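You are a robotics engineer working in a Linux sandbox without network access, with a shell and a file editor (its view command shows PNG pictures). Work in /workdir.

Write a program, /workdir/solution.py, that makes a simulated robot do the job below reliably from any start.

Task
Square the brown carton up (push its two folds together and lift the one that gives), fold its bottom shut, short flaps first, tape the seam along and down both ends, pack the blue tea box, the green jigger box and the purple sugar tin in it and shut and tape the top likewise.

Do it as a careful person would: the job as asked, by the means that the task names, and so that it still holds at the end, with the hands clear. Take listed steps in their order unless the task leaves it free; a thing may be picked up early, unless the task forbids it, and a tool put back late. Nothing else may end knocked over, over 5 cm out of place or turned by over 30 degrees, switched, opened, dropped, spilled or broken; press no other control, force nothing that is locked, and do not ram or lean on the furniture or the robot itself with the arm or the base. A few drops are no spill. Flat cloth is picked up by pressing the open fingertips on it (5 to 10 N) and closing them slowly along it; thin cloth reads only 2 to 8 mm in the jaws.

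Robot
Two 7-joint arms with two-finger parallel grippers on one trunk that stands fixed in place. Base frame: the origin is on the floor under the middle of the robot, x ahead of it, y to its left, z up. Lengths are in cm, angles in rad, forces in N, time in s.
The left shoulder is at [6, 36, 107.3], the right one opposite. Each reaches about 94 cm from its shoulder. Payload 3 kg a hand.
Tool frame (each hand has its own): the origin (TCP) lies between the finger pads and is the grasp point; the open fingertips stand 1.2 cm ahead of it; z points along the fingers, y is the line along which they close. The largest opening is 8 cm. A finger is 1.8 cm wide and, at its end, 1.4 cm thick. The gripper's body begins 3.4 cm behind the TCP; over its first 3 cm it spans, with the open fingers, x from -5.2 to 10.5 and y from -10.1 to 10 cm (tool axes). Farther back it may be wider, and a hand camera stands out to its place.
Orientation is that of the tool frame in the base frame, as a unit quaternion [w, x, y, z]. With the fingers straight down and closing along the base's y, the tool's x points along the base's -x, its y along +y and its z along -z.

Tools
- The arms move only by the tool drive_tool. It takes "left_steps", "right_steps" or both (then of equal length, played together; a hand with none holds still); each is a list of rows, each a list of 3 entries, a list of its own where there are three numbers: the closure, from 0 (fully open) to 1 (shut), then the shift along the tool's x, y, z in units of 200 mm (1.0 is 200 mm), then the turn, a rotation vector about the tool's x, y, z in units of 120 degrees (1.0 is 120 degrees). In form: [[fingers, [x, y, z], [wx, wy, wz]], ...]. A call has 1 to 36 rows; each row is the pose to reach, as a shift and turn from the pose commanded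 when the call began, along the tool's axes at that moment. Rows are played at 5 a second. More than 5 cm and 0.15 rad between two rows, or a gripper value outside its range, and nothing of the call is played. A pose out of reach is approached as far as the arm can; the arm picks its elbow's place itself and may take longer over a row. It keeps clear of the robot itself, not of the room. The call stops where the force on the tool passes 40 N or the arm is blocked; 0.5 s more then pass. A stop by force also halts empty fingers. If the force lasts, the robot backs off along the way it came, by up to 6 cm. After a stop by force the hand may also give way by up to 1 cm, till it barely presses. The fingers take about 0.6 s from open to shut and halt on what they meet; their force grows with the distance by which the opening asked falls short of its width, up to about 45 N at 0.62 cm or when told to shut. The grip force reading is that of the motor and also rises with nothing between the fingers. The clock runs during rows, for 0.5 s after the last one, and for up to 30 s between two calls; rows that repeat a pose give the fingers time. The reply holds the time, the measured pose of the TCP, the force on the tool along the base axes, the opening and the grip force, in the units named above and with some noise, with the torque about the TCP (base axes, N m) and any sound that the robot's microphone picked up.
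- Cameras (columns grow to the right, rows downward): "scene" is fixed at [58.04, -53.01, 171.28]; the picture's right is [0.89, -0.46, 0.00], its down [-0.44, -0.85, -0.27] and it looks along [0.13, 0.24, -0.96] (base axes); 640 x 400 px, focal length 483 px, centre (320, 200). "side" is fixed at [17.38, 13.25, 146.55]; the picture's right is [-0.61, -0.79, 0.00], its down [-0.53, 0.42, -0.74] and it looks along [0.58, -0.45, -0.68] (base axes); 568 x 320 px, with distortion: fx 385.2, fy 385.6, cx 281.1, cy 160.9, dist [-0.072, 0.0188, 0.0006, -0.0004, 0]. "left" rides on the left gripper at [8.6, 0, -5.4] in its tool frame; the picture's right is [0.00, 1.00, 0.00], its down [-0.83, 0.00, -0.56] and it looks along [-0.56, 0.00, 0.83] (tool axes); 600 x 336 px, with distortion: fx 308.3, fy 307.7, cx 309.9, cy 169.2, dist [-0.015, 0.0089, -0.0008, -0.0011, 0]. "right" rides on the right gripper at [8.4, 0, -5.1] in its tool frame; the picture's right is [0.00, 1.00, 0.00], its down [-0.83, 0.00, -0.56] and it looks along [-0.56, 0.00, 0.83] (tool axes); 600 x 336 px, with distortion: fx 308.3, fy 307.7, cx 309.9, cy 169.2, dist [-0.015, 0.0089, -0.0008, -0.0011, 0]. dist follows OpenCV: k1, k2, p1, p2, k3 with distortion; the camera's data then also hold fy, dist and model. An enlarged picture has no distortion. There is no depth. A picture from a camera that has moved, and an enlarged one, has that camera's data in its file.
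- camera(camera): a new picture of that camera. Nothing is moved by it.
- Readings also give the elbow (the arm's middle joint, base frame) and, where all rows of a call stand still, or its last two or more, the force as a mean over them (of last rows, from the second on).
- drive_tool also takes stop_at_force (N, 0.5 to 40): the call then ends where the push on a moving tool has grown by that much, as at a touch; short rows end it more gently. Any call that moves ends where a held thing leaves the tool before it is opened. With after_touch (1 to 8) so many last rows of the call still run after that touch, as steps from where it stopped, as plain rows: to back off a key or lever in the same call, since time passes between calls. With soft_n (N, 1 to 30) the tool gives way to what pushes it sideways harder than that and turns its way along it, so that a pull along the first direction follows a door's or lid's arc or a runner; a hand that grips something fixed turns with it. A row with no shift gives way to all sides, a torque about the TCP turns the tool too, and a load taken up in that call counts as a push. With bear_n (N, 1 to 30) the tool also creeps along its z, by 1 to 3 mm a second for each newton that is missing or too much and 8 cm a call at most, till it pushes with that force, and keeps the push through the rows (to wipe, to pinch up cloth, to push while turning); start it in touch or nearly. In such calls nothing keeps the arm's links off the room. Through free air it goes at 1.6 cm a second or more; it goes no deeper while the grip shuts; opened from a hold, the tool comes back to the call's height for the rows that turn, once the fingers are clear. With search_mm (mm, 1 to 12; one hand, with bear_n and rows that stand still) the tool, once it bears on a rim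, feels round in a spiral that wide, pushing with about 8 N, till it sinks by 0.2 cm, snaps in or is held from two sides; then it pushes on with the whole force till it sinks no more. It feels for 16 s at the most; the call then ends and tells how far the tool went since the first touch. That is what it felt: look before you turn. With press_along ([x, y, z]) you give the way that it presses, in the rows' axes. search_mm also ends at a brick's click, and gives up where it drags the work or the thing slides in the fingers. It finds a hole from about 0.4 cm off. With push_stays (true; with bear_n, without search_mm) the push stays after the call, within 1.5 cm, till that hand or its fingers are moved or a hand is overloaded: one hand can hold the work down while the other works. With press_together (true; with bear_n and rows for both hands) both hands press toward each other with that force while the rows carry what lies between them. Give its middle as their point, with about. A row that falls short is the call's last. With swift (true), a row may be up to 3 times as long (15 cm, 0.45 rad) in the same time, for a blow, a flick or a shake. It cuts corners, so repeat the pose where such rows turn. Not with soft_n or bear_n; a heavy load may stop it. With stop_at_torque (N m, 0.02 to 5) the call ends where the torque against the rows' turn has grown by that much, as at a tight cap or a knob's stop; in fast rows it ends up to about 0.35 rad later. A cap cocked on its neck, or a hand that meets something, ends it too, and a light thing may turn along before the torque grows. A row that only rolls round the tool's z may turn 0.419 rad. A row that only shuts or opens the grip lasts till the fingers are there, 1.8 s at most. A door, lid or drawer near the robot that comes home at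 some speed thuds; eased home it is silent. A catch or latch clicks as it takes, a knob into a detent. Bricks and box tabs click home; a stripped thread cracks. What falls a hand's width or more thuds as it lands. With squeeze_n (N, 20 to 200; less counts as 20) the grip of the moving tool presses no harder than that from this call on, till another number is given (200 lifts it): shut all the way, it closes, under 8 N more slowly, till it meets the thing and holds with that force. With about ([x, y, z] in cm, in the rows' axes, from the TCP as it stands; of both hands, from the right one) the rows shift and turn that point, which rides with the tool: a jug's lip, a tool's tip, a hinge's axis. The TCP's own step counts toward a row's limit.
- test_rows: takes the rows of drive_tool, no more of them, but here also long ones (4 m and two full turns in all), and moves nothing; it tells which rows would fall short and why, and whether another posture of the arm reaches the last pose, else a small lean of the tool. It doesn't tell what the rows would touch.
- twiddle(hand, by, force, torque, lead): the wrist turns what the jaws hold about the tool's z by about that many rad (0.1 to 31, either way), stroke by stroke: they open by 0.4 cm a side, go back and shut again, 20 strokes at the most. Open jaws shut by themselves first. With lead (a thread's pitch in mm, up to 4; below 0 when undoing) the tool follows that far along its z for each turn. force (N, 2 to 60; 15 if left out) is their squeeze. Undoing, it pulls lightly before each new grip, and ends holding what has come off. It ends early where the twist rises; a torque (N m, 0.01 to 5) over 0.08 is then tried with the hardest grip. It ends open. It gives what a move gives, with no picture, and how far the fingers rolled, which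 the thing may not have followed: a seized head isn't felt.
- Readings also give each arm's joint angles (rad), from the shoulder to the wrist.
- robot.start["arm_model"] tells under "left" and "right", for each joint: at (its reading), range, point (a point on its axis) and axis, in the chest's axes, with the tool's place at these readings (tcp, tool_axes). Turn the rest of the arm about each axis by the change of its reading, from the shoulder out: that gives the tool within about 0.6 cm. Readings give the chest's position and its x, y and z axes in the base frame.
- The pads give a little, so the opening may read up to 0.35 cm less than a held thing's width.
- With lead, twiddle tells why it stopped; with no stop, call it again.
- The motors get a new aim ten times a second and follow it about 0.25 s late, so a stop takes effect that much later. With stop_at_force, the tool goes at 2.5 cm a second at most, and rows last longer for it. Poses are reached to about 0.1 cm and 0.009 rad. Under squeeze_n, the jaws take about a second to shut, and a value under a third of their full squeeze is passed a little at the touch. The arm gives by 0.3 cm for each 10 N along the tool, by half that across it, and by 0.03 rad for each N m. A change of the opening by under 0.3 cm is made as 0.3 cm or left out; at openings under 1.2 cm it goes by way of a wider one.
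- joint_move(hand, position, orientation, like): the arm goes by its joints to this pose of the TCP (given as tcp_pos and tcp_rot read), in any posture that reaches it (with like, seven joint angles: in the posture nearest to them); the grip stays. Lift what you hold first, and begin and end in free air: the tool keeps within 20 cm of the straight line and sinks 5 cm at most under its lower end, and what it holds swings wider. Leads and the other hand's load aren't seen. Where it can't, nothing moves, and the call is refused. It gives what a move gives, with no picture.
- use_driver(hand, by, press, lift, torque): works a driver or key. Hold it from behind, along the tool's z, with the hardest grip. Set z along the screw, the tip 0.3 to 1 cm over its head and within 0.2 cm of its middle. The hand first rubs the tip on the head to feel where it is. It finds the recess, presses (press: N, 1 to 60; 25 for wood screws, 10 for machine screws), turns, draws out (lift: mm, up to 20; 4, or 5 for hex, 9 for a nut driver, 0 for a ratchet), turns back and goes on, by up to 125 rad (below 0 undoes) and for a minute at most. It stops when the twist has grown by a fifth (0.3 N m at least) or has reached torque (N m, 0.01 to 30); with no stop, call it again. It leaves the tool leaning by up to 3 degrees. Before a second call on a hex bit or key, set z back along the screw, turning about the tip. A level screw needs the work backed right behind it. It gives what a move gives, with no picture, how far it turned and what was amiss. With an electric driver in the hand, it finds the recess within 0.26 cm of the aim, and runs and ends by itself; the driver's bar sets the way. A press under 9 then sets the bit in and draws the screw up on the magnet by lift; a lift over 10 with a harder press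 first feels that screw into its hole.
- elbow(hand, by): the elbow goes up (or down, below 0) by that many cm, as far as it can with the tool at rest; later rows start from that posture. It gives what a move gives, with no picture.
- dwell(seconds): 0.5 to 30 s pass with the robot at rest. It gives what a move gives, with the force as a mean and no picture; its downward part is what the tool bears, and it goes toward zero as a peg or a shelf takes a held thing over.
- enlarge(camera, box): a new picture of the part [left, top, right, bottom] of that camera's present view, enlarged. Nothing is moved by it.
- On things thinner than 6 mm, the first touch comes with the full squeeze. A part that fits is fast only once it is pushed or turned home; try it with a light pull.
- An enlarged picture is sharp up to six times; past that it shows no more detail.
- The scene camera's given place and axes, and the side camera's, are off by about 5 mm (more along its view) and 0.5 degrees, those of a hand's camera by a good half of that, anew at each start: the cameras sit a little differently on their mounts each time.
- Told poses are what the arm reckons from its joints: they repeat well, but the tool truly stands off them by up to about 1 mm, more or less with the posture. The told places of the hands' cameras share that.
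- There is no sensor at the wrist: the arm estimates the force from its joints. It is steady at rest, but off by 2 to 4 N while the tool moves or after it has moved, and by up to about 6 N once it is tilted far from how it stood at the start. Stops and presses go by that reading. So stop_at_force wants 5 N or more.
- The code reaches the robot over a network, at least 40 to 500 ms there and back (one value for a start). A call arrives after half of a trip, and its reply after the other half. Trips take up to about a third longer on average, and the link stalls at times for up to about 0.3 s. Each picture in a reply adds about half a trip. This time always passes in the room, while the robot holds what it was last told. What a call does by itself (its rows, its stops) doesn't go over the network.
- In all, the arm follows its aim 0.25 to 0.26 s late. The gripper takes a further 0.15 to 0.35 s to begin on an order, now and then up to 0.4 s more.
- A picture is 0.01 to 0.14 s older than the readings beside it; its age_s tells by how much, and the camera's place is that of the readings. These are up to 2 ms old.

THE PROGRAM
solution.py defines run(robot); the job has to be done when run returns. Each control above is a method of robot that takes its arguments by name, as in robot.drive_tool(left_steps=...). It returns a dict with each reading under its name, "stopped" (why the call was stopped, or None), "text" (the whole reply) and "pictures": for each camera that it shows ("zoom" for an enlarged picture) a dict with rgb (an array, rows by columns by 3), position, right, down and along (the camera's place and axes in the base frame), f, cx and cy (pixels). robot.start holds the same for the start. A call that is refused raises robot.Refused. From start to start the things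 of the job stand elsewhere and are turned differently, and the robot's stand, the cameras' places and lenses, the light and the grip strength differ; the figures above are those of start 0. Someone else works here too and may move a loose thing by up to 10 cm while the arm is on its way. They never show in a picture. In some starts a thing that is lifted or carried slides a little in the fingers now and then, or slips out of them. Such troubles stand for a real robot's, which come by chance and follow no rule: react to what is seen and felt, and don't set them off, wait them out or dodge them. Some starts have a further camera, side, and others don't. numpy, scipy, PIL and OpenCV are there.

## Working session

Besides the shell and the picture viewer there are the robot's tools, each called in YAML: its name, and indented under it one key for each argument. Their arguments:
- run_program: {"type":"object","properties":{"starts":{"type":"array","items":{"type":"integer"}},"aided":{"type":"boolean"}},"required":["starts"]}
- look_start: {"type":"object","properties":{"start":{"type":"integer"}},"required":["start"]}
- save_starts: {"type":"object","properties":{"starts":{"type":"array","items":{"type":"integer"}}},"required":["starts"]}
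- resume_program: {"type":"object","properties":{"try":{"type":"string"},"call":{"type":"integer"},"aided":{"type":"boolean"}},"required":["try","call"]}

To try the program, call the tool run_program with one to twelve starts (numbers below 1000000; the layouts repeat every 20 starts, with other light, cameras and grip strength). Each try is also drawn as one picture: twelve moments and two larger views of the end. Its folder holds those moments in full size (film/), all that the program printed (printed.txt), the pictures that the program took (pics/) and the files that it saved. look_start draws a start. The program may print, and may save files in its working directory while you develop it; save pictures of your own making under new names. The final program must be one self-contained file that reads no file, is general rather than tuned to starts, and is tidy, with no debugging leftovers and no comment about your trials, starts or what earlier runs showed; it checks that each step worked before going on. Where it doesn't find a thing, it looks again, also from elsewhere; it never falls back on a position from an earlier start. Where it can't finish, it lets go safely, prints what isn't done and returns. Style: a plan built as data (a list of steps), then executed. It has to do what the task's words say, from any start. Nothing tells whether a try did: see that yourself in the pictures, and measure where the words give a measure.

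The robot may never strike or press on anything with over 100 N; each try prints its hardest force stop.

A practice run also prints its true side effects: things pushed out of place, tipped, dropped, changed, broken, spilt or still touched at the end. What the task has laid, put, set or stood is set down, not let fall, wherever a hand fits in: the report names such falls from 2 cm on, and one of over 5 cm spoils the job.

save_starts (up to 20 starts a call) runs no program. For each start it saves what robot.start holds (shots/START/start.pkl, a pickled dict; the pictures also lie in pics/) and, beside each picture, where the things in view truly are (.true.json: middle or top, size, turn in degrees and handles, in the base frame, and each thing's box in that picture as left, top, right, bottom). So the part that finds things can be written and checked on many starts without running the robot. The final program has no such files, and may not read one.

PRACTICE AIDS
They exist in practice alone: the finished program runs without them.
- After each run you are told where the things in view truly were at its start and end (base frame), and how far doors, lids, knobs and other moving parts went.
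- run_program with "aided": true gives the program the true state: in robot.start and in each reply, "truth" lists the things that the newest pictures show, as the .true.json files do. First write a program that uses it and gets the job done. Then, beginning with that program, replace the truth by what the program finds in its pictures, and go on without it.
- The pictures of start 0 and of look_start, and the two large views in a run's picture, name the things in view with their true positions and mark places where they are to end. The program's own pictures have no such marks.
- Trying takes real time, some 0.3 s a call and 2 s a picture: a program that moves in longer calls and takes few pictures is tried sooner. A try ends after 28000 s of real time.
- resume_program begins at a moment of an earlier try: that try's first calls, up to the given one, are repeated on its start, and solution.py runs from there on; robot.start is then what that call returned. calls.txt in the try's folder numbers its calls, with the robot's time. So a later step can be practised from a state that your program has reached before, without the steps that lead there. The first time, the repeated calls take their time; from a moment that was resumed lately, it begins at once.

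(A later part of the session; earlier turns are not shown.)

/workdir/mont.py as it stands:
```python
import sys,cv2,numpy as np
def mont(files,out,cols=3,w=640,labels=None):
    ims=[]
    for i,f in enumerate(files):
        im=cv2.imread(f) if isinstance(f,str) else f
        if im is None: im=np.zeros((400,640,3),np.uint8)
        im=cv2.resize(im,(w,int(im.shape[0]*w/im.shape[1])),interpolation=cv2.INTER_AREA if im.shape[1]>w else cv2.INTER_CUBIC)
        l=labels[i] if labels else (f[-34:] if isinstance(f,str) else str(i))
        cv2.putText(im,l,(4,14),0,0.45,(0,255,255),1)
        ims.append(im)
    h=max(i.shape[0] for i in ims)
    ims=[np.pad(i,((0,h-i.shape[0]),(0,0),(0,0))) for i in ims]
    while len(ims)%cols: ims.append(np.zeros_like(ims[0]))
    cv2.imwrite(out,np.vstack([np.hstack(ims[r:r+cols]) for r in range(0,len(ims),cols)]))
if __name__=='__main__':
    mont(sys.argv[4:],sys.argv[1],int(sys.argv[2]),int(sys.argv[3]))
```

```bash
cd /workdir; ls; cat src/base0.py src/kin0.py src/dbg.py src/gun0.py
```

```text
mont.py
pics
runs
shots
solution.py
src
start0
tools.py
v
import math, json, time
import numpy as np
import cv2
from scipy.spatial.transform import Rotation as Rot

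def vec(*a): return np.array(a, float)
def unit(v):
    v = np.asarray(v, float); return v / np.linalg.norm(v)
def rot(axis, deg): return Rot.from_rotvec(unit(axis) * math.radians(deg)).as_matrix()
X, Y, Z = np.eye(3)
def frame(z, x=None, y=None):
    z = unit(z)
    if x is not None:
        x = unit(np.asarray(x, float) - z * np.dot(x, z)); y = np.cross(z, x)
    else:
        y = unit(np.asarray(y, float) - z * np.dot(y, z)); x = np.cross(y, z)
    return np.column_stack([x, y, z])
def qmat(q): return Rot.from_quat([q[1], q[2], q[3], q[0]]).as_matrix()
def matq(R):
    q = Rot.from_matrix(R).as_quat(); return [float(q[3]), float(q[0]), float(q[1]), float(q[2])]
def rv(R): return Rot.from_matrix(R).as_rotvec()
HANDS = ('left', 'right')
DOWN = frame(-Z, x=-X)

class Bot:
    def __init__(s, robot):
        s.r = robot; s.last = robot.start; s.cmd = {}; s.grip = {}
        for h in HANDS:
            s.cmd[h] = s.meas(h); s.grip[h] = 0.0
        s.verbose = True
    def meas(s, h): return np.array(s.last[h + '_tcp_pos'], float), qmat(s.last[h + '_tcp_rot'])
    def force(s, h): return np.array(s.last[h + '_force'], float)
    def width(s, h): return s.last[h + '_width']
    def show(s, tag='', hands=HANDS):
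        L = s.last
        print(tag, 't=%.1f' % L['clock'], 'STOP' if L['stopped'] else '', L.get('sound', ''))
        for h in hands:
            print('    ', h[0], L[h + '_tcp_pos'], 'err', np.round(s.meas(h)[0] - s.cmd[h][0], 2), 'F', L[h + '_force'], 'T', L[h + '_torque'], 'w', L[h + '_width'], L[h + '_gripper_force'])
    def play(s, paths, step=4.0, turn=0.13, **kw):
        """paths: hand -> list of (pos, R, closure) way points, equal in number."""
        n = len(next(iter(paths.values()))); rows = {h: [] for h in paths}
        prev = {h: (s.cmd[h][0], s.cmd[h][1], s.grip[h]) for h in paths}
        for i in range(n):
            k = 1; cur = {}
            for h in paths:
                w = list(paths[h][i]) + [None] * 2
                cur[h] = tuple(prev[h][j] if w[j] is None else w[j] for j in range(3))
                k = max(k, math.ceil(np.linalg.norm(cur[h][0] - prev[h][0]) / step), math.ceil(np.linalg.norm(rv(prev[h][1].T @ cur[h][1])) / turn))
            for h in paths:
                p0, R0, _ = prev[h]; p1, R1, g = cur[h]; w = rv(R0.T @ R1)
                for j in range(1, k + 1):
                    rows[h].append((p0 + (np.asarray(p1, float) - p0) * j / k, R0 @ Rot.from_rotvec(w * j / k).as_matrix(), g))
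                prev[h] = cur[h]
        N = len(next(iter(rows.values())))
        for a in range(0, N, 36):
            args = {}
            for h in rows:
                p0, R0 = s.cmd[h]
                args[h + '_steps'] = [[float(g), (R0.T @ (p - p0) / 20).tolist(), (rv(R0.T @ R) / (2 * math.pi / 3)).tolist()] for p, R, g in rows[h][a:a + 36]]
            s.last = s.r.drive_tool(**args, **kw)
            for h in rows:
                p, R, g = rows[h][a:a + 36][-1]; s.grip[h] = g
                pm, Rm = s.meas(h)
                off = np.linalg.norm(pm - p) > 2.0 or np.linalg.norm(rv(Rm.T @ R)) > 0.1
                if s.last['stopped'] or 'bear_n' in kw or 'soft_n' in kw or off:
                    if off and not s.last['stopped']: print('  OFF', h, np.round(pm - p, 2), np.round(rv(Rm.T @ R), 2), '')
                    s.cmd[h] = (pm, Rm)
                else: s.cmd[h] = (p, R)
            if s.last['stopped']:
                print('  stopped:', s.last['stopped'][:110]); return False
        return True
    def go(s, h, p=None, R=None, g=None, **kw): return s.play({h: [(p, R, g)]}, **kw)
    def by(s, h, d, **kw): return s.go(h, s.cmd[h][0] + np.asarray(d, float), **kw)
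    def jaws(s, h, g, n=4, **kw): return s.play({h: [(None, None, g)] * n}, **kw)
    def jmove(s, h, p, R, like=None):
        kw = {} if like is None else {'like': [float(a) for a in like]}
        s.last = s.r.joint_move(hand=h, position=[float(a) for a in p], orientation=matq(R), **kw)
        s.cmd[h] = s.meas(h)
    def pic(s, cam, name=None, box=None):
        r = s.r.camera(camera=cam) if box is None else s.r.enlarge(camera=cam, box=[int(b) for b in box])
        p = r['pictures'][cam if box is None else 'zoom']
        if name:
            cv2.imwrite(name + '.png', p['rgb'][..., ::-1])
            json.dump({k: np.asarray(v).tolist() for k, v in p.items() if k != 'rgb'}, open(name + '.json', 'w'))
        s.truth = {t['name']: t for t in r.get('truth', [])}
        return p

def project(cam, P):
    d = np.atleast_2d(P) - cam['position']
    z = d @ cam['along']; x = d @ cam['right'] / z; y = d @ cam['down'] / z
    if 'dist' in cam:
        k1, k2, p1, p2, k3 = cam['dist']; r2 = x * x + y * y; f = 1 + r2 * (k1 + r2 * (k2 + r2 * k3))
        x, y = x * f + 2 * p1 * x * y + p2 * (r2 + 2 * x * x), y * f + p1 * (r2 + 2 * y * y) + 2 * p2 * x * y
    return np.column_stack([cam['cx'] + cam['f'] * x, cam['cy'] + cam.get('fy', cam['f']) * y])
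def rays(cam, uv):
    uv = np.atleast_2d(np.asarray(uv, float))
    x = (uv[:, 0] - cam['cx']) / cam['f']; y = (uv[:, 1] - cam['cy']) / cam.get('fy', cam['f'])
    if 'dist' in cam:
        x, y = cv2.undistortPoints(np.column_stack([x, y]).reshape(-1, 1, 2), np.eye(3), np.asarray(cam['dist'], float)).reshape(-1, 2).T
    return x[:, None] * cam['right'] + y[:, None] * cam['down'] + cam['along']
def on_plane(cam, uv, z):
    d = rays(cam, uv); return cam['position'] + d * ((z - cam['position'][2]) / d[:, 2])[:, None]
CAM_P = vec(8.5, 0, -5.3); CAM_A = vec(-0.5625, 0, 0.8268)
def look_pose(target, dist, R):
    """TCP position that puts the target on the hand camera's axis."""
    return np.asarray(target, float) - R @ (CAM_P + dist * CAM_A)
class Arm:
    """Joint model of one arm."""
    def __init__(s, model, chest):
        s.q0 = np.array(model['at']); s.lo, s.hi = np.array(model['range']).T
        s.pt = np.array(model['point']) + chest; s.ax = np.array(model['axis']); s.ax /= np.linalg.norm(s.ax, axis=1)[:, None]
        s.tcp = np.array(model['tcp']) + chest
        u, _, vt = np.linalg.svd(np.array(model['tool_axes']).T); s.R0 = u @ vt
        s.K = np.array([[[0, -a[2], a[1]], [a[2], 0, -a[0]], [-a[1], a[0], 0]] for a in s.ax]); s.K2 = s.K @ s.K
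    def fk(s, q):
        d = q - s.q0; E = np.eye(3) + np.sin(d)[:, None, None] * s.K + (1 - np.cos(d))[:, None, None] * s.K2
        R = np.eye(3); t = np.zeros(3); P = np.empty((7, 3)); A = np.empty((7, 3))
        for i in range(7):
            P[i] = R @ s.pt[i] + t; A[i] = R @ s.ax[i]
            R = R @ E[i]; t = P[i] - R @ s.pt[i]
        return R @ s.tcp + t, R @ s.R0, P, A
    def ik(s, p, R, q, n=60, margin=0.05, centre=0.0):
        q = np.array(q, float); lo, hi = s.lo + margin, s.hi - margin; mid = (lo + hi) / 2
        for it in range(n):
            pc, Rc, P, A = s.fk(q)
            e = np.r_[(p - pc) / 30, rv(R @ Rc.T)]
            if np.linalg.norm(e) < 1e-3 and (not centre or it > n * 0.6): break
            J = np.vstack([(np.cross(A, pc - P) / 30).T, A.T])
            free = np.ones(7)
            for _ in range(2):
                Jf = J * free; Ji = Jf.T @ np.linalg.inv(Jf @ Jf.T + 2e-3 * np.eye(6))
                dq = Ji @ e
                if centre and it < n * 0.6:
                    u = (q - mid) / (hi - lo) * 2
                    dq += (np.eye(7) - Ji @ Jf) @ (-centre * u ** 5 * free)
                blocked = ((q <= lo) & (dq < 0)) | ((q >= hi) & (dq > 0))
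                if not blocked.any(): break
                free[blocked] = 0
            q = np.clip(q + dq * min(1, 0.4 / max(1e-9, np.abs(dq).max())), lo, hi)
        pc, Rc, _, _ = s.fk(q)
        return q, np.linalg.norm(p - pc) + 30 * np.linalg.norm(rv(R @ Rc.T))
def state(b, tag=''):
    T = {}
    for cam in ('scene', 'side'):
        b.pic(cam, tag + '_' + cam if tag else None); T.update(b.truth)
    b.T = T
    ab = lambda n: ''.join(w[0] for w in n[13:].split() if w != 'flap')
    print('==', tag, 't=%.0f' % b.last['clock'], ' '.join('%s=%.0f' % (ab(n), t['now']) for n, t in sorted(T.items(), key=lambda a: ab(a[0])[::-1]) if 'now' in t), end=' ')
    for n, t in T.items():
        if n == 'brown carton' or (n == 'teal tape gun' and t['tilt']): print('|', n[6:], t['centre'], t['yaw'], t['tilt'], end=' ')
        elif not any(w in n for w in ('carton', 'box', 'tin', 'leaflet', 'gun')): print('|', t, end=' ')
    print()
    return T
def zoom(b, cam, P, half, name):
    c = b.pic(cam); u = project(c, P)[0]; r = half * c['f'] / np.dot(P - c['position'], c['along'])
    H, Wd = c['rgb'].shape[:2]; r = max(r, Wd / 12)
    return b.pic(cam, name, [max(0, u[0] - r), max(0, u[1] - r * H / Wd), min(Wd, u[0] + r), min(H, u[1] + r * H / Wd)])
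def walls(b):
    T = {t['name']: t for t in b.r.camera(camera='scene')['truth']}
    c = T.get('brown carton', {})
    return [t['now'] for n, t in T.items() if 'wall' in n], c.get('centre'), c.get('tilt')
GRASP = vec(-5, -1.75, 0)
ROLLER = vec(14.15, -4.9, 0); BLADE = vec(13.0, -2.3, 0)
G2T = np.diag([-1., 1, -1])
def gun_pose(P, travel, lean, up=Z):
    """TCP pose with the roller's axis at P; handle leaning toward the travel by lean degrees."""
    w = np.cross(-up, -travel)
    Rg = rot(np.cross(up, travel), lean) @ np.column_stack([-up, -travel, w])
    return P + Rg @ (GRASP - ROLLER), Rg @ G2T
def take_gun(b, G, yaw):
    u = rot(Z,yaw) @ X; v = np.cross(Z,u)
    p = G + GRASP[0]*u + GRASP[1]*v; R = frame(-Z, x=-u)
    b.play({'right': [(p+Z*15, R, .3), (p+Z*4,), (p,)]})
    b.jaws('right', 1, 6)
```

```bash
cd /workdir; cat src/e7.py; cat tools.py; ls runs; cat shots/7/pics/000_scene.true.json
```

```text
def run(robot):
    b = Bot(robot)
    c = vec(65.2,-26.4,74.0); ex = rot(Z,-83) @ X; ey = np.cross(Z, ex)
    def W(x,y,z): return c + x*ex + y*ey + z*Z
    def rep(tag):
        w = walls(b); print(tag, np.round(b.meas('left')[0], 2), np.round(b.meas('right')[0], 2), b.force('left'), b.force('right'), w); return w
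    RL = frame(-Z, x=-ex); RR = frame(-Z, x=ex)
    def L(x, z, tilt=0):
        R = rot(ey,-tilt) @ RL; return W(x,0,z) - R @ vec(-.9,0,1.2), R
    def Rt(x, z, tilt=0):
        R = rot(ey,tilt) @ RR; return W(x,0,z) - R @ vec(-.9,0,1.2), R
    b.play({'left': [L(-10.2,15)+(.35,), L(-10.2,1), L(-10.2,.08)], 'right': [Rt(23.2,15)+(.35,), Rt(23.2,1), Rt(23.2,.15)]})
    b.play({'left': [L(-9.5+1.3,.08)], 'right': [Rt(22.5-1.3,.15)]}, step=.2); rep('push')
    def pose(a):
        pre = np.interp(a,[8,30,45],[1.3,.35,.1]); tilt = np.interp(a,[25,60],[0,22]); r = math.radians(a)
        out = .33*math.sin(r)
        return L(-9.5-out*.8+pre, .08+1.8*math.sin(math.radians(tilt)), tilt), Rt(9.5+13*math.cos(r)+out-pre, .15+13*(math.sin(r)-math.sin(math.radians(2))))
    def sweep(A):
        P = [pose(a) for a in A]; b.play({'left':[p[0] for p in P], 'right':[p[1] for p in P]}); rep('a%d'%A[-1])
    sweep(np.arange(2.5,12,.5)); sweep(range(13,31)); sweep(range(32,52,2)); sweep(range(52,72,2))
    b.by('right', -Z*5, step=.3, stop_at_force=5); rep('capture')
    b.by('right', -Z*.4); rep('press'); state(b,'a')
    p0 = b.cmd['right'][0]; a0 = math.radians(70)
    def arc(a): a = math.radians(a); return (p0 + 13*(math.cos(a)-math.cos(a0))*ex + 13*(math.sin(a)-math.sin(a0))*Z,)
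    b.play({'right':[arc(a) for a in (72,74,76)]}); rep('76')
    b.by('left', -ex*3+Z*1); rep('left off')
    b.play({'right':[arc(a) for a in range(78,91,2)]}); rep('90'); state(b,'b')
import sys,json,glob,os
exec(open('/workdir/src/base0.py').read()); exec(open('/workdir/src/kin0.py').read())
from mont import mont
def load(name):
    name=name[:-4] if name.endswith('.png') else name
    c={k:(np.array(v) if isinstance(v,list) else v) for k,v in json.load(open(name+'.json')).items()}
    c['rgb']=cv2.imread(name+'.png')[...,::-1].copy(); return c
def ortho(c,o,u,v,ur,vr,s=30,grid=2,gain=1.0):
    U,V=np.meshgrid(np.arange(ur[0],ur[1],1/s),np.arange(vr[1],vr[0],-1/s))
    P=o+U.reshape(-1,1)*u+V.reshape(-1,1)*v
    uv=project(c,P).reshape(*U.shape,2).astype(np.float32)
    im=cv2.remap(c['rgb'],uv[...,0]-.5,uv[...,1]-.5,cv2.INTER_CUBIC)[...,::-1]
    im=np.clip(im*float(gain),0,255).astype(np.uint8).copy(); ov=im.copy()
    if grid:
        for a in np.arange(math.ceil(ur[0]/grid)*grid,ur[1],grid):
            x=int(round((a-ur[0])*s)); cv2.line(ov,(x,0),(x,9999),(255,255,0),1); cv2.putText(im,'%g'%a,(x+1,im.shape[0]-3),0,.4,(0,0,255));cv2.putText(ov,'%g'%a,(x+1,im.shape[0]-3),0,.4,(0,0,255))
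        for a in np.arange(math.ceil(vr[0]/grid)*grid,vr[1],grid):
            y=int(round((vr[1]-a)*s)); cv2.line(ov,(0,y),(9999,y),(255,255,0),1); cv2.putText(im,'%g'%a,(1,y-2),0,.4,(0,0,255));cv2.putText(ov,'%g'%a,(1,y-2),0,.4,(0,0,255))
    return cv2.addWeighted(im,.7,ov,.3,0)
def lastrun(k=0): return sorted(glob.glob('/workdir/runs/*'),key=lambda d:int(os.path.basename(d).split('_')[0]))[-1-k]
import pickle
S0=pickle.load(open('/workdir/shots/4/start.pkl','rb'))
ARM={h:Arm(S0['arm_model'][h],np.array(S0['chest position'])) for h in HANDS}
def follow(h,poses,q=None,show=True):
    A=ARM[h]; q=A.q0.copy() if q is None else q; p0,R0,_,_=A.fk(q)
    for p1,R1 in poses:
        w=rv(R0.T@R1); k=max(1,math.ceil(np.linalg.norm(p1-p0)/4),math.ceil(np.linalg.norm(w)/.13)); worst=0; mm=9
        for j in range(1,k+1):
            q,e=A.ik(p0+(p1-p0)*j/k,R0@Rot.from_rotvec(w*j/k).as_matrix(),q,n=20,centre=.05); worst=max(worst,e); mm=min(mm,np.minimum(q-A.lo,A.hi-q).min())
        if show: print(np.round(p1,1),'err %.2f margin %.2f'%(worst,mm),np.round(q,2),'wrist',np.round(A.fk(q)[2][4],0))
        p0,R0=p1,R1
    return q
002_start4
003_start4
004_start4
005_start7
006_start7
007_start7
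008_start7
009_start7
010_start4
011_start4
011_start7
011_start8
012_start4
013_start4
014_start4
015_start7
{"time_s": 0.0, "things": [{"name": "brown carton", "centre": [65.2, -26.4, 74.2], "size": [19.0, 10.1, 0.4], "yaw": -83.0, "tilt": 0, "foot_top_z": [74.0, 74.3]}, {"name": "blue tea box", "centre": [75.6, -5.8, 76.1], "size": [9.5, 5.0, 4.2], "yaw": 95.0, "tilt": 0, "foot_top_z": [74.0, 78.2], "box": [270, 156, 304, 195]}, {"name": "brown carton inside", "top": [60.8, -27.0, 80.8], "size": [17.8, 11.8], "yaw": -83.0}, {"name": "green jigger box", "centre": [76.8, 15.2, 76.1], "size": [9.0, 4.4, 4.2], "yaw": 19.0, "tilt": 0, "foot_top_z": [74.0, 78.2], "box": [239, 103, 271, 138]}, {"name": "purple sugar tin", "centre": [66.3, 5.7, 76.0], "size": [5.6, 5.6, 4.0], "yaw": 93.0, "tilt": 0, "foot_top_z": [74.0, 78.0], "box": [228, 149, 250, 172]}, {"name": "brown carton left bottom flap", "centre": [56.9, -24.5, 74.8], "handles": [[54.7, -26.9, 74.9]], "moves": "turns", "axis": [0.13, -0.99, 0.03], "pivot": [60.2, -24.1, 74.8], "now": 0.0, "shut_open": [90.0, 0.0], "box": [244, 241, 287, 292]}, {"name": "brown carton front bottom flap", "centre": [56.9, -27.5, 74.2], "handles": [[54.1, -24.8, 74.2]], "moves": "turns", "axis": [-0.13, 0.99, 0.0], "pivot": [60.2, -27.1, 74.2], "now": 0.0, "shut_open": [90.0, 0.0], "box": [250, 271, 287, 305]}, {"name": "brown carton back bottom flap", "centre": [58.6, -40.4, 75.0], "handles": [[56.5, -43.8, 75.0]], "moves": "turns", "axis": [0.13, -0.99, 0.0], "pivot": [61.9, -40.0, 75.0], "now": 0.0, "shut_open": [90.0, 0.0], "box": [267, 279, 333, 354]}, {"name": "brown carton left wall", "centre": [64.8, -23.4, 74.8], "moves": "turns", "axis": [-0.99, -0.13, 0.0], "pivot": [65.7, -29.9, 74.8], "now": 2.0, "shut_open": [90.0, 0.0], "box":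 [258, 219, 315, 276]}, {"name": "brown carton right bottom flap", "centre": [59.4, -43.3, 74.4], "handles": [[56.7, -41.6, 74.3]], "moves": "turns", "axis": [-0.13, 0.99, -0.03], "pivot": [62.7, -42.9, 74.4], "now": -0.0, "shut_open": [90.0, 0.0]}, {"name": "brown carton back wall", "centre": [66.9, -39.3, 75.0], "moves": "turns", "axis": [-0.99, -0.13, 0.0], "pivot": [68.1, -48.7, 74.8], "now": 178.0, "shut_open": [90.0, 0.0], "box": [286, 253, 365, 337]}, {"name": "brown carton right wall", "centre": [67.3, -42.3, 74.4], "moves": "turns", "axis": [-0.99, -0.13, 0.0], "pivot": [66.5, -35.9, 74.3], "now": 2.0, "shut_open": [90.0, 0.0]}, {"name": "brown carton left top flap", "centre": [72.8, -22.4, 74.8], "handles": [[75.2, -22.1, 74.8]], "moves": "turns", "axis": [-0.13, 0.99, -0.03], "pivot": [69.5, -22.8, 74.8], "now": 0.0, "shut_open": [90.0, 0.0], "box": [286, 206, 333, 253]}, {"name": "brown carton front top flap", "centre": [73.5, -25.3, 74.2], "handles": [[76.0, -25.0, 74.2]], "moves": "turns", "axis": [0.13, -0.99, 0.0], "pivot": [70.3, -25.8, 74.2], "now": 0.0, "shut_open": [90.0, 0.0], "box": [305, 205, 335, 253]}, {"name": "brown carton back top flap", "centre": [75.2, -38.2, 75.0], "handles": [[77.7, -37.9, 75.0]], "moves": "turns", "axis": [-0.13, 0.99, 0.0], "pivot": [71.9, -38.7, 75.0], "now": 0.0, "shut_open": [90.0, 0.0], "box": [318, 239, 383, 308]}]}
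```

```bash
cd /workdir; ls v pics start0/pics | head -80
```

```text
pics:

start0/pics:
000_left.json
000_left.png
000_right.json
000_right.png
000_scene.json
000_scene.png
000_side.json
000_side.png

v:
a.png
b.png
```

View /workdir/start0/pics/000_scene.png

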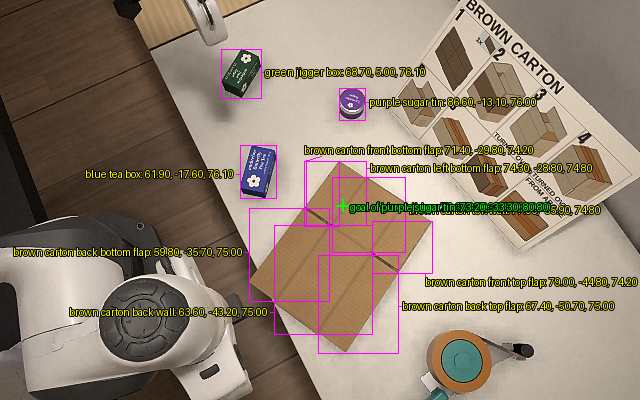

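View /workdir/start0/pics/000_side.png

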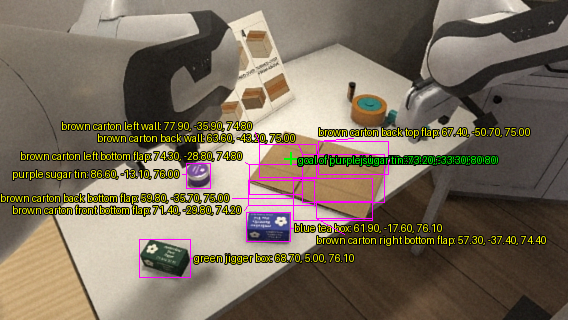

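```bash
cd /workdir; ls runs/002_start4 runs/003_start4 runs/004_start4 runs/008_start7 runs/009_start7; cat runs/008_start7/printed.txt | head -80; cat src/e3.py | head -60
```

```text
runs/002_start4:
pics

runs/003_start4:
calls.txt
film
film.png
gun_s1.json
gun_s1.png
gun_s1z.json
gun_s1z.png
gun_s2.json
gun_s2.png
gun_s2z.json
gun_s2z.png
gun_top.json
gun_top.png
gun_top2.json
gun_top2.png
gun_top2z.json
gun_top2z.png
pics
plac.json
plac.png
placard.json
placard.png
printed.txt
sc.json
sc.png
solution.py

runs/004_start4:
calls.txt
film
film.png
g1.json
g1.png
g1z.json
g1z.png
g2.json
g2.png
g2z.json
g2z.png
g3.json
g3.png
g4.json
g4.png
g4z.json
g4z.png
g5.json
g5.png
g5z.json
g5z.png
pics
printed.txt
solution.py

runs/008_start7:
a_scene.json
a_scene.png
a_side.json
a_side.png
calls.txt
film
film.png
pics
printed.txt
solution.py

runs/009_start7:
calls.txt
e_scene.json
e_scene.png
e_side.json
e_side.png
film
film.png
g_scene.json
g_scene.png
g_side.json
g_side.png
pics
printed.txt
solution.py
variant 0 0.05 0 0.15
push [ 64.54 -16.3   75.24] [ 67.88 -49.75  75.47] [-5.3 29.6  7. ] [  5.  -28.4  -2.2] ([2.1, 2.1, 177.9], [65.3, -26.6, 74.2], 0)
lift [ 64.54 -16.31  75.24] [ 67.9  -49.72  76.13] [-5.1 29.5  6.7] [  4.3 -29.8  -3.2] ([5.3, 5.3, 174.7], [65.3, -26.6, 74.2], 0)
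lift [ 64.54 -16.31  75.24] [ 67.93 -49.65  76.63] [-5.3 29.4  6.8] [  2.1 -29.1  -1.1] ([7.5, 7.5, 172.5], [65.3, -26.6, 74.2], 0)
lift [ 64.54 -16.31  75.24] [ 67.93 -49.58  77.16] [-5.3 29.5  6.8] [  2.7 -29.6  -0.3] ([9.8, 9.7, 170.3], [65.3, -26.6, 74.2], 0)
lift [ 64.55 -16.3   75.24] [ 67.91 -49.5   77.69] [-5.3 29.9  7.3] [  4.2 -26.7  -0.5] ([13.4, 13.4, 166.6], [65.3, -26.6, 74.2], 0)
== a t=22 bb=0 fb=0 lb=0 rb=-0 bt=0 ft=0 lt=0 bw=167 lw=13 rw=13 | carton [65.3, -26.7, 74.2] -83.0 0 
def run(robot):
    b = Bot(robot); b.grip = {'left': .35, 'right': .35}
    c = vec(65.3,-26.7,74.0); ex = rot(Z,-83) @ X; ey = np.cross(Z, ex)
    def rep(tag):
        w = walls(b); print(tag, np.round(b.meas('left')[0], 2), np.round(b.meas('right')[0], 2), b.force('left'), b.force('right'), w); return w
    p0, RR = b.cmd['right']; pl0, RL = b.cmd['left']
    def arc(a, tilt):
        R = rot(ey, tilt) @ RR
        tip0 = p0 + RR @ vec(-.9,0,.6)
        a0 = math.radians(13.4); a = math.radians(a)
        tip = tip0 + 13*(math.cos(a)-math.cos(a0))*ex + 13*(math.sin(a)-math.sin(a0))*Z + ex*min(1.2,(a-a0)*3)
        return tip - R @ vec(-.9,0,.6), R
    def lef(a):
        R = rot(ey, -np.clip((a-30)*.5, 0, 22)) @ RL
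        return pl0 + RL @ vec(.9,0,1.2) - R @ vec(.9,0,1.2), R
    for a0 in range(14, 104, 10):
        A = range(a0+2, a0+11, 2)
        b.play({'right':[arc(a,max(0,a-45)*.5) for a in A], 'left':[lef(a) for a in A]}); rep(str(a0+10))
    state(b,'e')
    for k in range(4):
        b.by('right', ex*2.5, step=.6); rep('back')
    robot.dwell(seconds=10); state(b,'g')
```

View /workdir/runs/003_start4/placard.png

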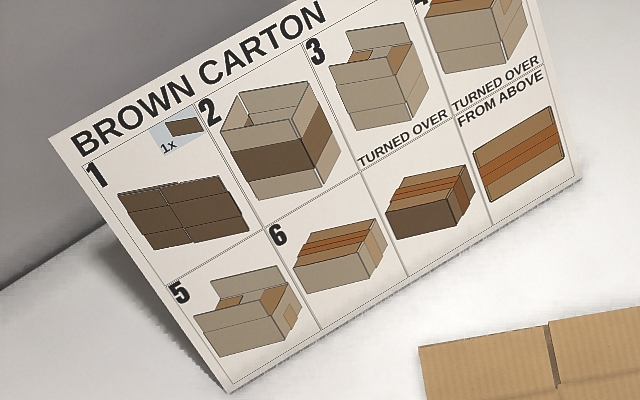

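View /workdir/runs/009_start7/e_side.png

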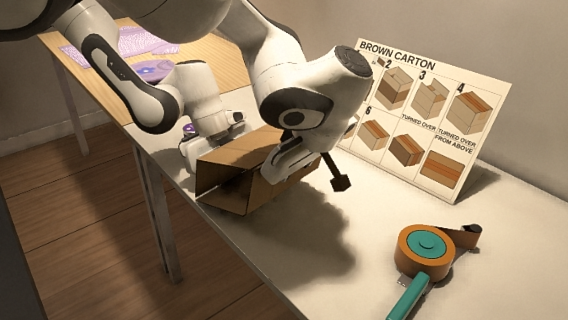

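```bash
cd /workdir; cat runs/008_start7/solution.py | sed -n '/^def run/,$p'; cat runs/015_start7/printed.txt; cat runs/009_start7/printed.txt; cat runs/008_start7/calls.txt | cut -c1-200
```

```text
def run(robot):
    b = Bot(robot)
    c = vec(65.2,-26.4,74.0); ex = rot(Z,-83) @ X; ey = np.cross(Z, ex)
    def tcp(tip, R, side): return tip - R @ vec(side*0.9, 0, 1.2)
    first = True
    for tl, zl, tr, zr in [(0,.05,0,.15),(4,.15,0,.9),(4,.15,-8,.3)]:
        def W(x,y,z): return c + x*ex + y*ey + z*Z
        RL = rot(ey,-tl) @ frame(-Z, x=-ex); RR = rot(ey,tr) @ frame(-Z, x=ex)
        pl = tcp(W(-10.2,0,zl), RL, -1); pr = tcp(W(23.2,0,zr), RR, -1)
        b.play({'left': [(pl+Z*(15 if first else 3), RL, .35), (pl+Z*1,), (pl,)], 'right': [(pr+Z*(15 if first else 3), RR, .35), (pr+Z*1,), (pr,)]}); first = False
        print('variant', tl, zl, tr, zr)
        def rep(tag):
            w = walls(b); print(tag, np.round(b.meas('left')[0], 2), np.round(b.meas('right')[0], 2), b.force('left'), b.force('right'), w); return w
        for k in range(8):
            d = .8 if k == 0 else .25
            b.play({'left': [(b.cmd['left'][0]+ex*d,)], 'right': [(b.cmd['right'][0]-ex*d,)]}, step=.2); 
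            if b.force('right') @ ex > 24: break
        rep('push')
        for k in range(4):
            b.by('right', Z*.5-ex*.05, step=.1); w = rep('lift')
        if max(a for a in w[0] if a < 90) > 5: state(b,'a'); return
        b.by('right', -Z*2, step=.4)
        b.play({'left': [(b.cmd['left'][0]-ex*2,)], 'right': [(b.cmd['right'][0]+ex*2,)]}, step=.5)
        t = state(b)['brown carton']; c = vec(*t['centre'][:2], 74); ex = rot(Z, t['yaw']) @ X; ey = np.cross(Z, ex)
push [ 64.57 -16.27  75.23] [ 67.88 -49.7   75.44] [-4.4 27.   6.7] [  4.5 -26.3  -2.8] ([2.0, 2.0, 178.0], [65.4, -26.6, 74.2], 0)
a11 [ 64.38 -16.22  75.26] [ 67.91 -49.5   77.74] [-4.  23.2  4.6] [  2.6 -22.7  -2.3] ([2.1, 2.1, 178.0], [65.4, -26.5, 74.9], 4)
a30 [ 64.08 -15.74  75.28] [ 67.86 -48.42  81.59] [-3.2 14.6  2.7] [  2.  -13.6  -1.5] ([2.1, 2.1, 177.9], [65.3, -25.9, 76.2], 12)
a50 [ 63.99 -14.89  75.44] [ 67.64 -46.66  85.55] [-6.3 20.   1.9] [  3.3 -29.7   6.8] ([2.1, 2.1, 177.9], [65.2, -24.9, 77.6], 19)
  stopped: stopped in row 5 (right hand): the force on the tool passed its limit at 44 N (the readings are from after the
a70 [ 64.   -14.4   75.47] [ 67.55 -45.92  86.86] [-1.2  3.1 -1.6] [ 1.9 -2.5 -1.7] ([2.1, 2.1, 177.9], [65.1, -24.5, 77.7], 22)
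  stopped: stopped in row 6 (right hand): the force on the tool changed by as much as was asked; the commanded pose now l
capture [ 64.08 -14.27  75.5 ] [ 67.59 -46.21  85.79] [-1.   1.7 -1.2] [ 3.2 -0.5 -3.1] ([2.1, 2.1, 177.9], [65.1, -24.5, 77.4], 20)
press [ 64.08 -14.25  75.49] [ 67.63 -46.28  85.48] [-1.1  2.6 -1.2] [ 0.  -3.1 -1.6] ([2.1, 2.1, 177.9], [65.1, -24.5, 77.3], 19)
== a t=26 bb=0 fb=0 lb=0 rb=-0 bt=0 ft=-0 lt=0 bw=178 lw=2 rw=2 | carton [65.1, -24.5, 77.3] -83.0 19 
76 [ 64.18 -13.82  75.47] [ 67.54 -45.61  86.08] [-2.7 12.5 -0.3] [  2.4 -14.5   1.3] ([2.1, 2.1, 177.9], [65.0, -24.0, 77.5], 20)
left off [ 63.66 -11.34  76.52] [ 67.49 -44.88  85.81] [-0.5  0.7 -1.3] [ 1.   0.4 -1.9] ([2.0, 2.0, 178.0], [64.9, -21.7, 74.2], 0)
90 [ 63.66 -11.33  76.51] [ 67.05 -41.77  86.19] [-0.9  0.7 -1.3] [ 1.7  1.  -1.6] ([2.0, 2.0, 178.0], [64.9, -21.7, 74.2], 0)
== b t=32 bb=0 fb=0 lb=0 rb=0 bt=0 ft=-0 lt=0 bw=178 lw=2 rw=2 | carton [64.9, -21.7, 74.2] -84.0 0 
24 [ 64.43 -16.61  75.22] [ 67.95 -48.91  80.13] [-4.6 22.5  4.2] [  2.6 -20.5   3.6] ([26.1, 26.1, 153.9], [65.4, -27.0, 74.2], 0)
34 [ 64.33 -16.71  75.27] [ 67.9  -48.01  82.  ] [-0.6 15.8  0.3] [  1.  -15.1   1.2] ([35.7, 35.7, 144.3], [65.4, -27.1, 74.2], 0)
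44 [ 64.27 -16.72  75.34] [ 67.71 -46.56  83.91] [-3.9 14.9  1.6] [  3.2 -10.7   4.2] ([47.3, 47.3, 132.7], [65.4, -27.2, 74.3], 1)
54 [ 64.12 -16.99  75.39] [ 67.47 -44.53  84.86] [ 0.7  4.7 -0.7] [ 0.8 -3.3 -0.2] ([61.4, 61.4, 118.6], [65.3, -27.6, 74.4], 1)
64 [ 64.06 -16.94  75.48] [ 67.26 -42.62  85.98] [-0.6  5.2  2.1] [ 2.9 -5.5 -1.9] ([69.8, 69.8, 110.2], [65.4, -27.8, 74.3], 0)
74 [ 64.08 -16.81  75.6 ] [ 66.97 -40.64  86.74] [-0.3  3.1 -0.1] [ 2.1 -5.1 -2.1] ([70.3, 70.3, 109.7], [65.4, -27.9, 75.4], 7)
84 [ 64.23 -16.27  75.55] [ 66.89 -39.37  87.47] [-3.  19.1  1.2] [  3.9 -20.7   2.6] ([65.6, 65.6, 114.4], [65.4, -27.1, 76.2], 13)
94 [ 64.33 -15.86  75.54] [ 66.82 -38.04  88.04] [-4.1 28.3  2.9] [  5.1 -36.8  11.5] ([58.4, 58.4, 121.6], [65.5, -26.3, 77.4], 20)
  stopped: stopped in row 3 (right hand): the force on the tool passed its limit at 44 N (the readings are from after the
104 [ 64.3  -15.75  75.56] [ 66.9  -38.16  88.14] [-1.   4.9  0.2] [ 3.5 -5.6 -1. ] ([56.7, 56.7, 123.3], [65.5, -26.2, 77.4], 20)
== e t=40 bb=0 fb=0 lb=0 rb=0 bt=0 ft=0 lt=0 rt=1 bw=123 lw=57 rw=57 | carton [65.5, -26.2, 77.4] -83.0 20 
back [ 64.34 -15.8   75.52] [ 67.2  -40.41  88.02] [-0.4  0.7 -0.3] [ 1.9  0.6 -5.1] ([42.4, 42.4, 137.6], [65.5, -26.1, 77.7], 22)
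back [ 64.35 -15.79  75.54] [ 67.45 -42.92  87.98] [-0.8  1.2  0.5] [ 1.4  0.  -3. ] ([41.9, 41.9, 138.1], [65.5, -26.4, 76.6], 15)
back [ 64.35 -15.79  75.52] [ 67.79 -45.33  88.03] [-0.5  1.1 -0.1] [ 1.3 -0.4 -2.7] ([41.1, 41.1, 138.9], [65.5, -26.6, 75.8], 10)
back [ 64.35 -15.8   75.52] [ 68.09 -47.84  87.97] [-0.4  0.6 -0.3] [ 1.3  0.4 -2.6] ([28.2, 151.8, 28.2], [65.6, -27.0, 74.2], 0)
== g t=50 bb=0 fb=0 lb=-0 rb=-0 bt=0 ft=0 lt=0 rt=1 bw=152 lw=28 rw=28 | carton [65.6, -27.0, 74.2] -84.0 0 
1 4.5 s drive_tool
2 6.2 s drive_tool
3 7.4 s drive_tool
4 8.6 s drive_tool
5 9.7 s drive_tool
6 10.9 s drive_tool
7 12.1 s drive_tool
8 12.3 s camera
9 14.4 s drive_tool
10 14.7 s camera
11 16.8 s drive_tool
12 17.0 s camera
13 19.1 s drive_tool
14 19.4 s camera
15 21.5 s drive_tool
16 21.8 s camera
17 22.2 s camera
18 22.6 s camera
```

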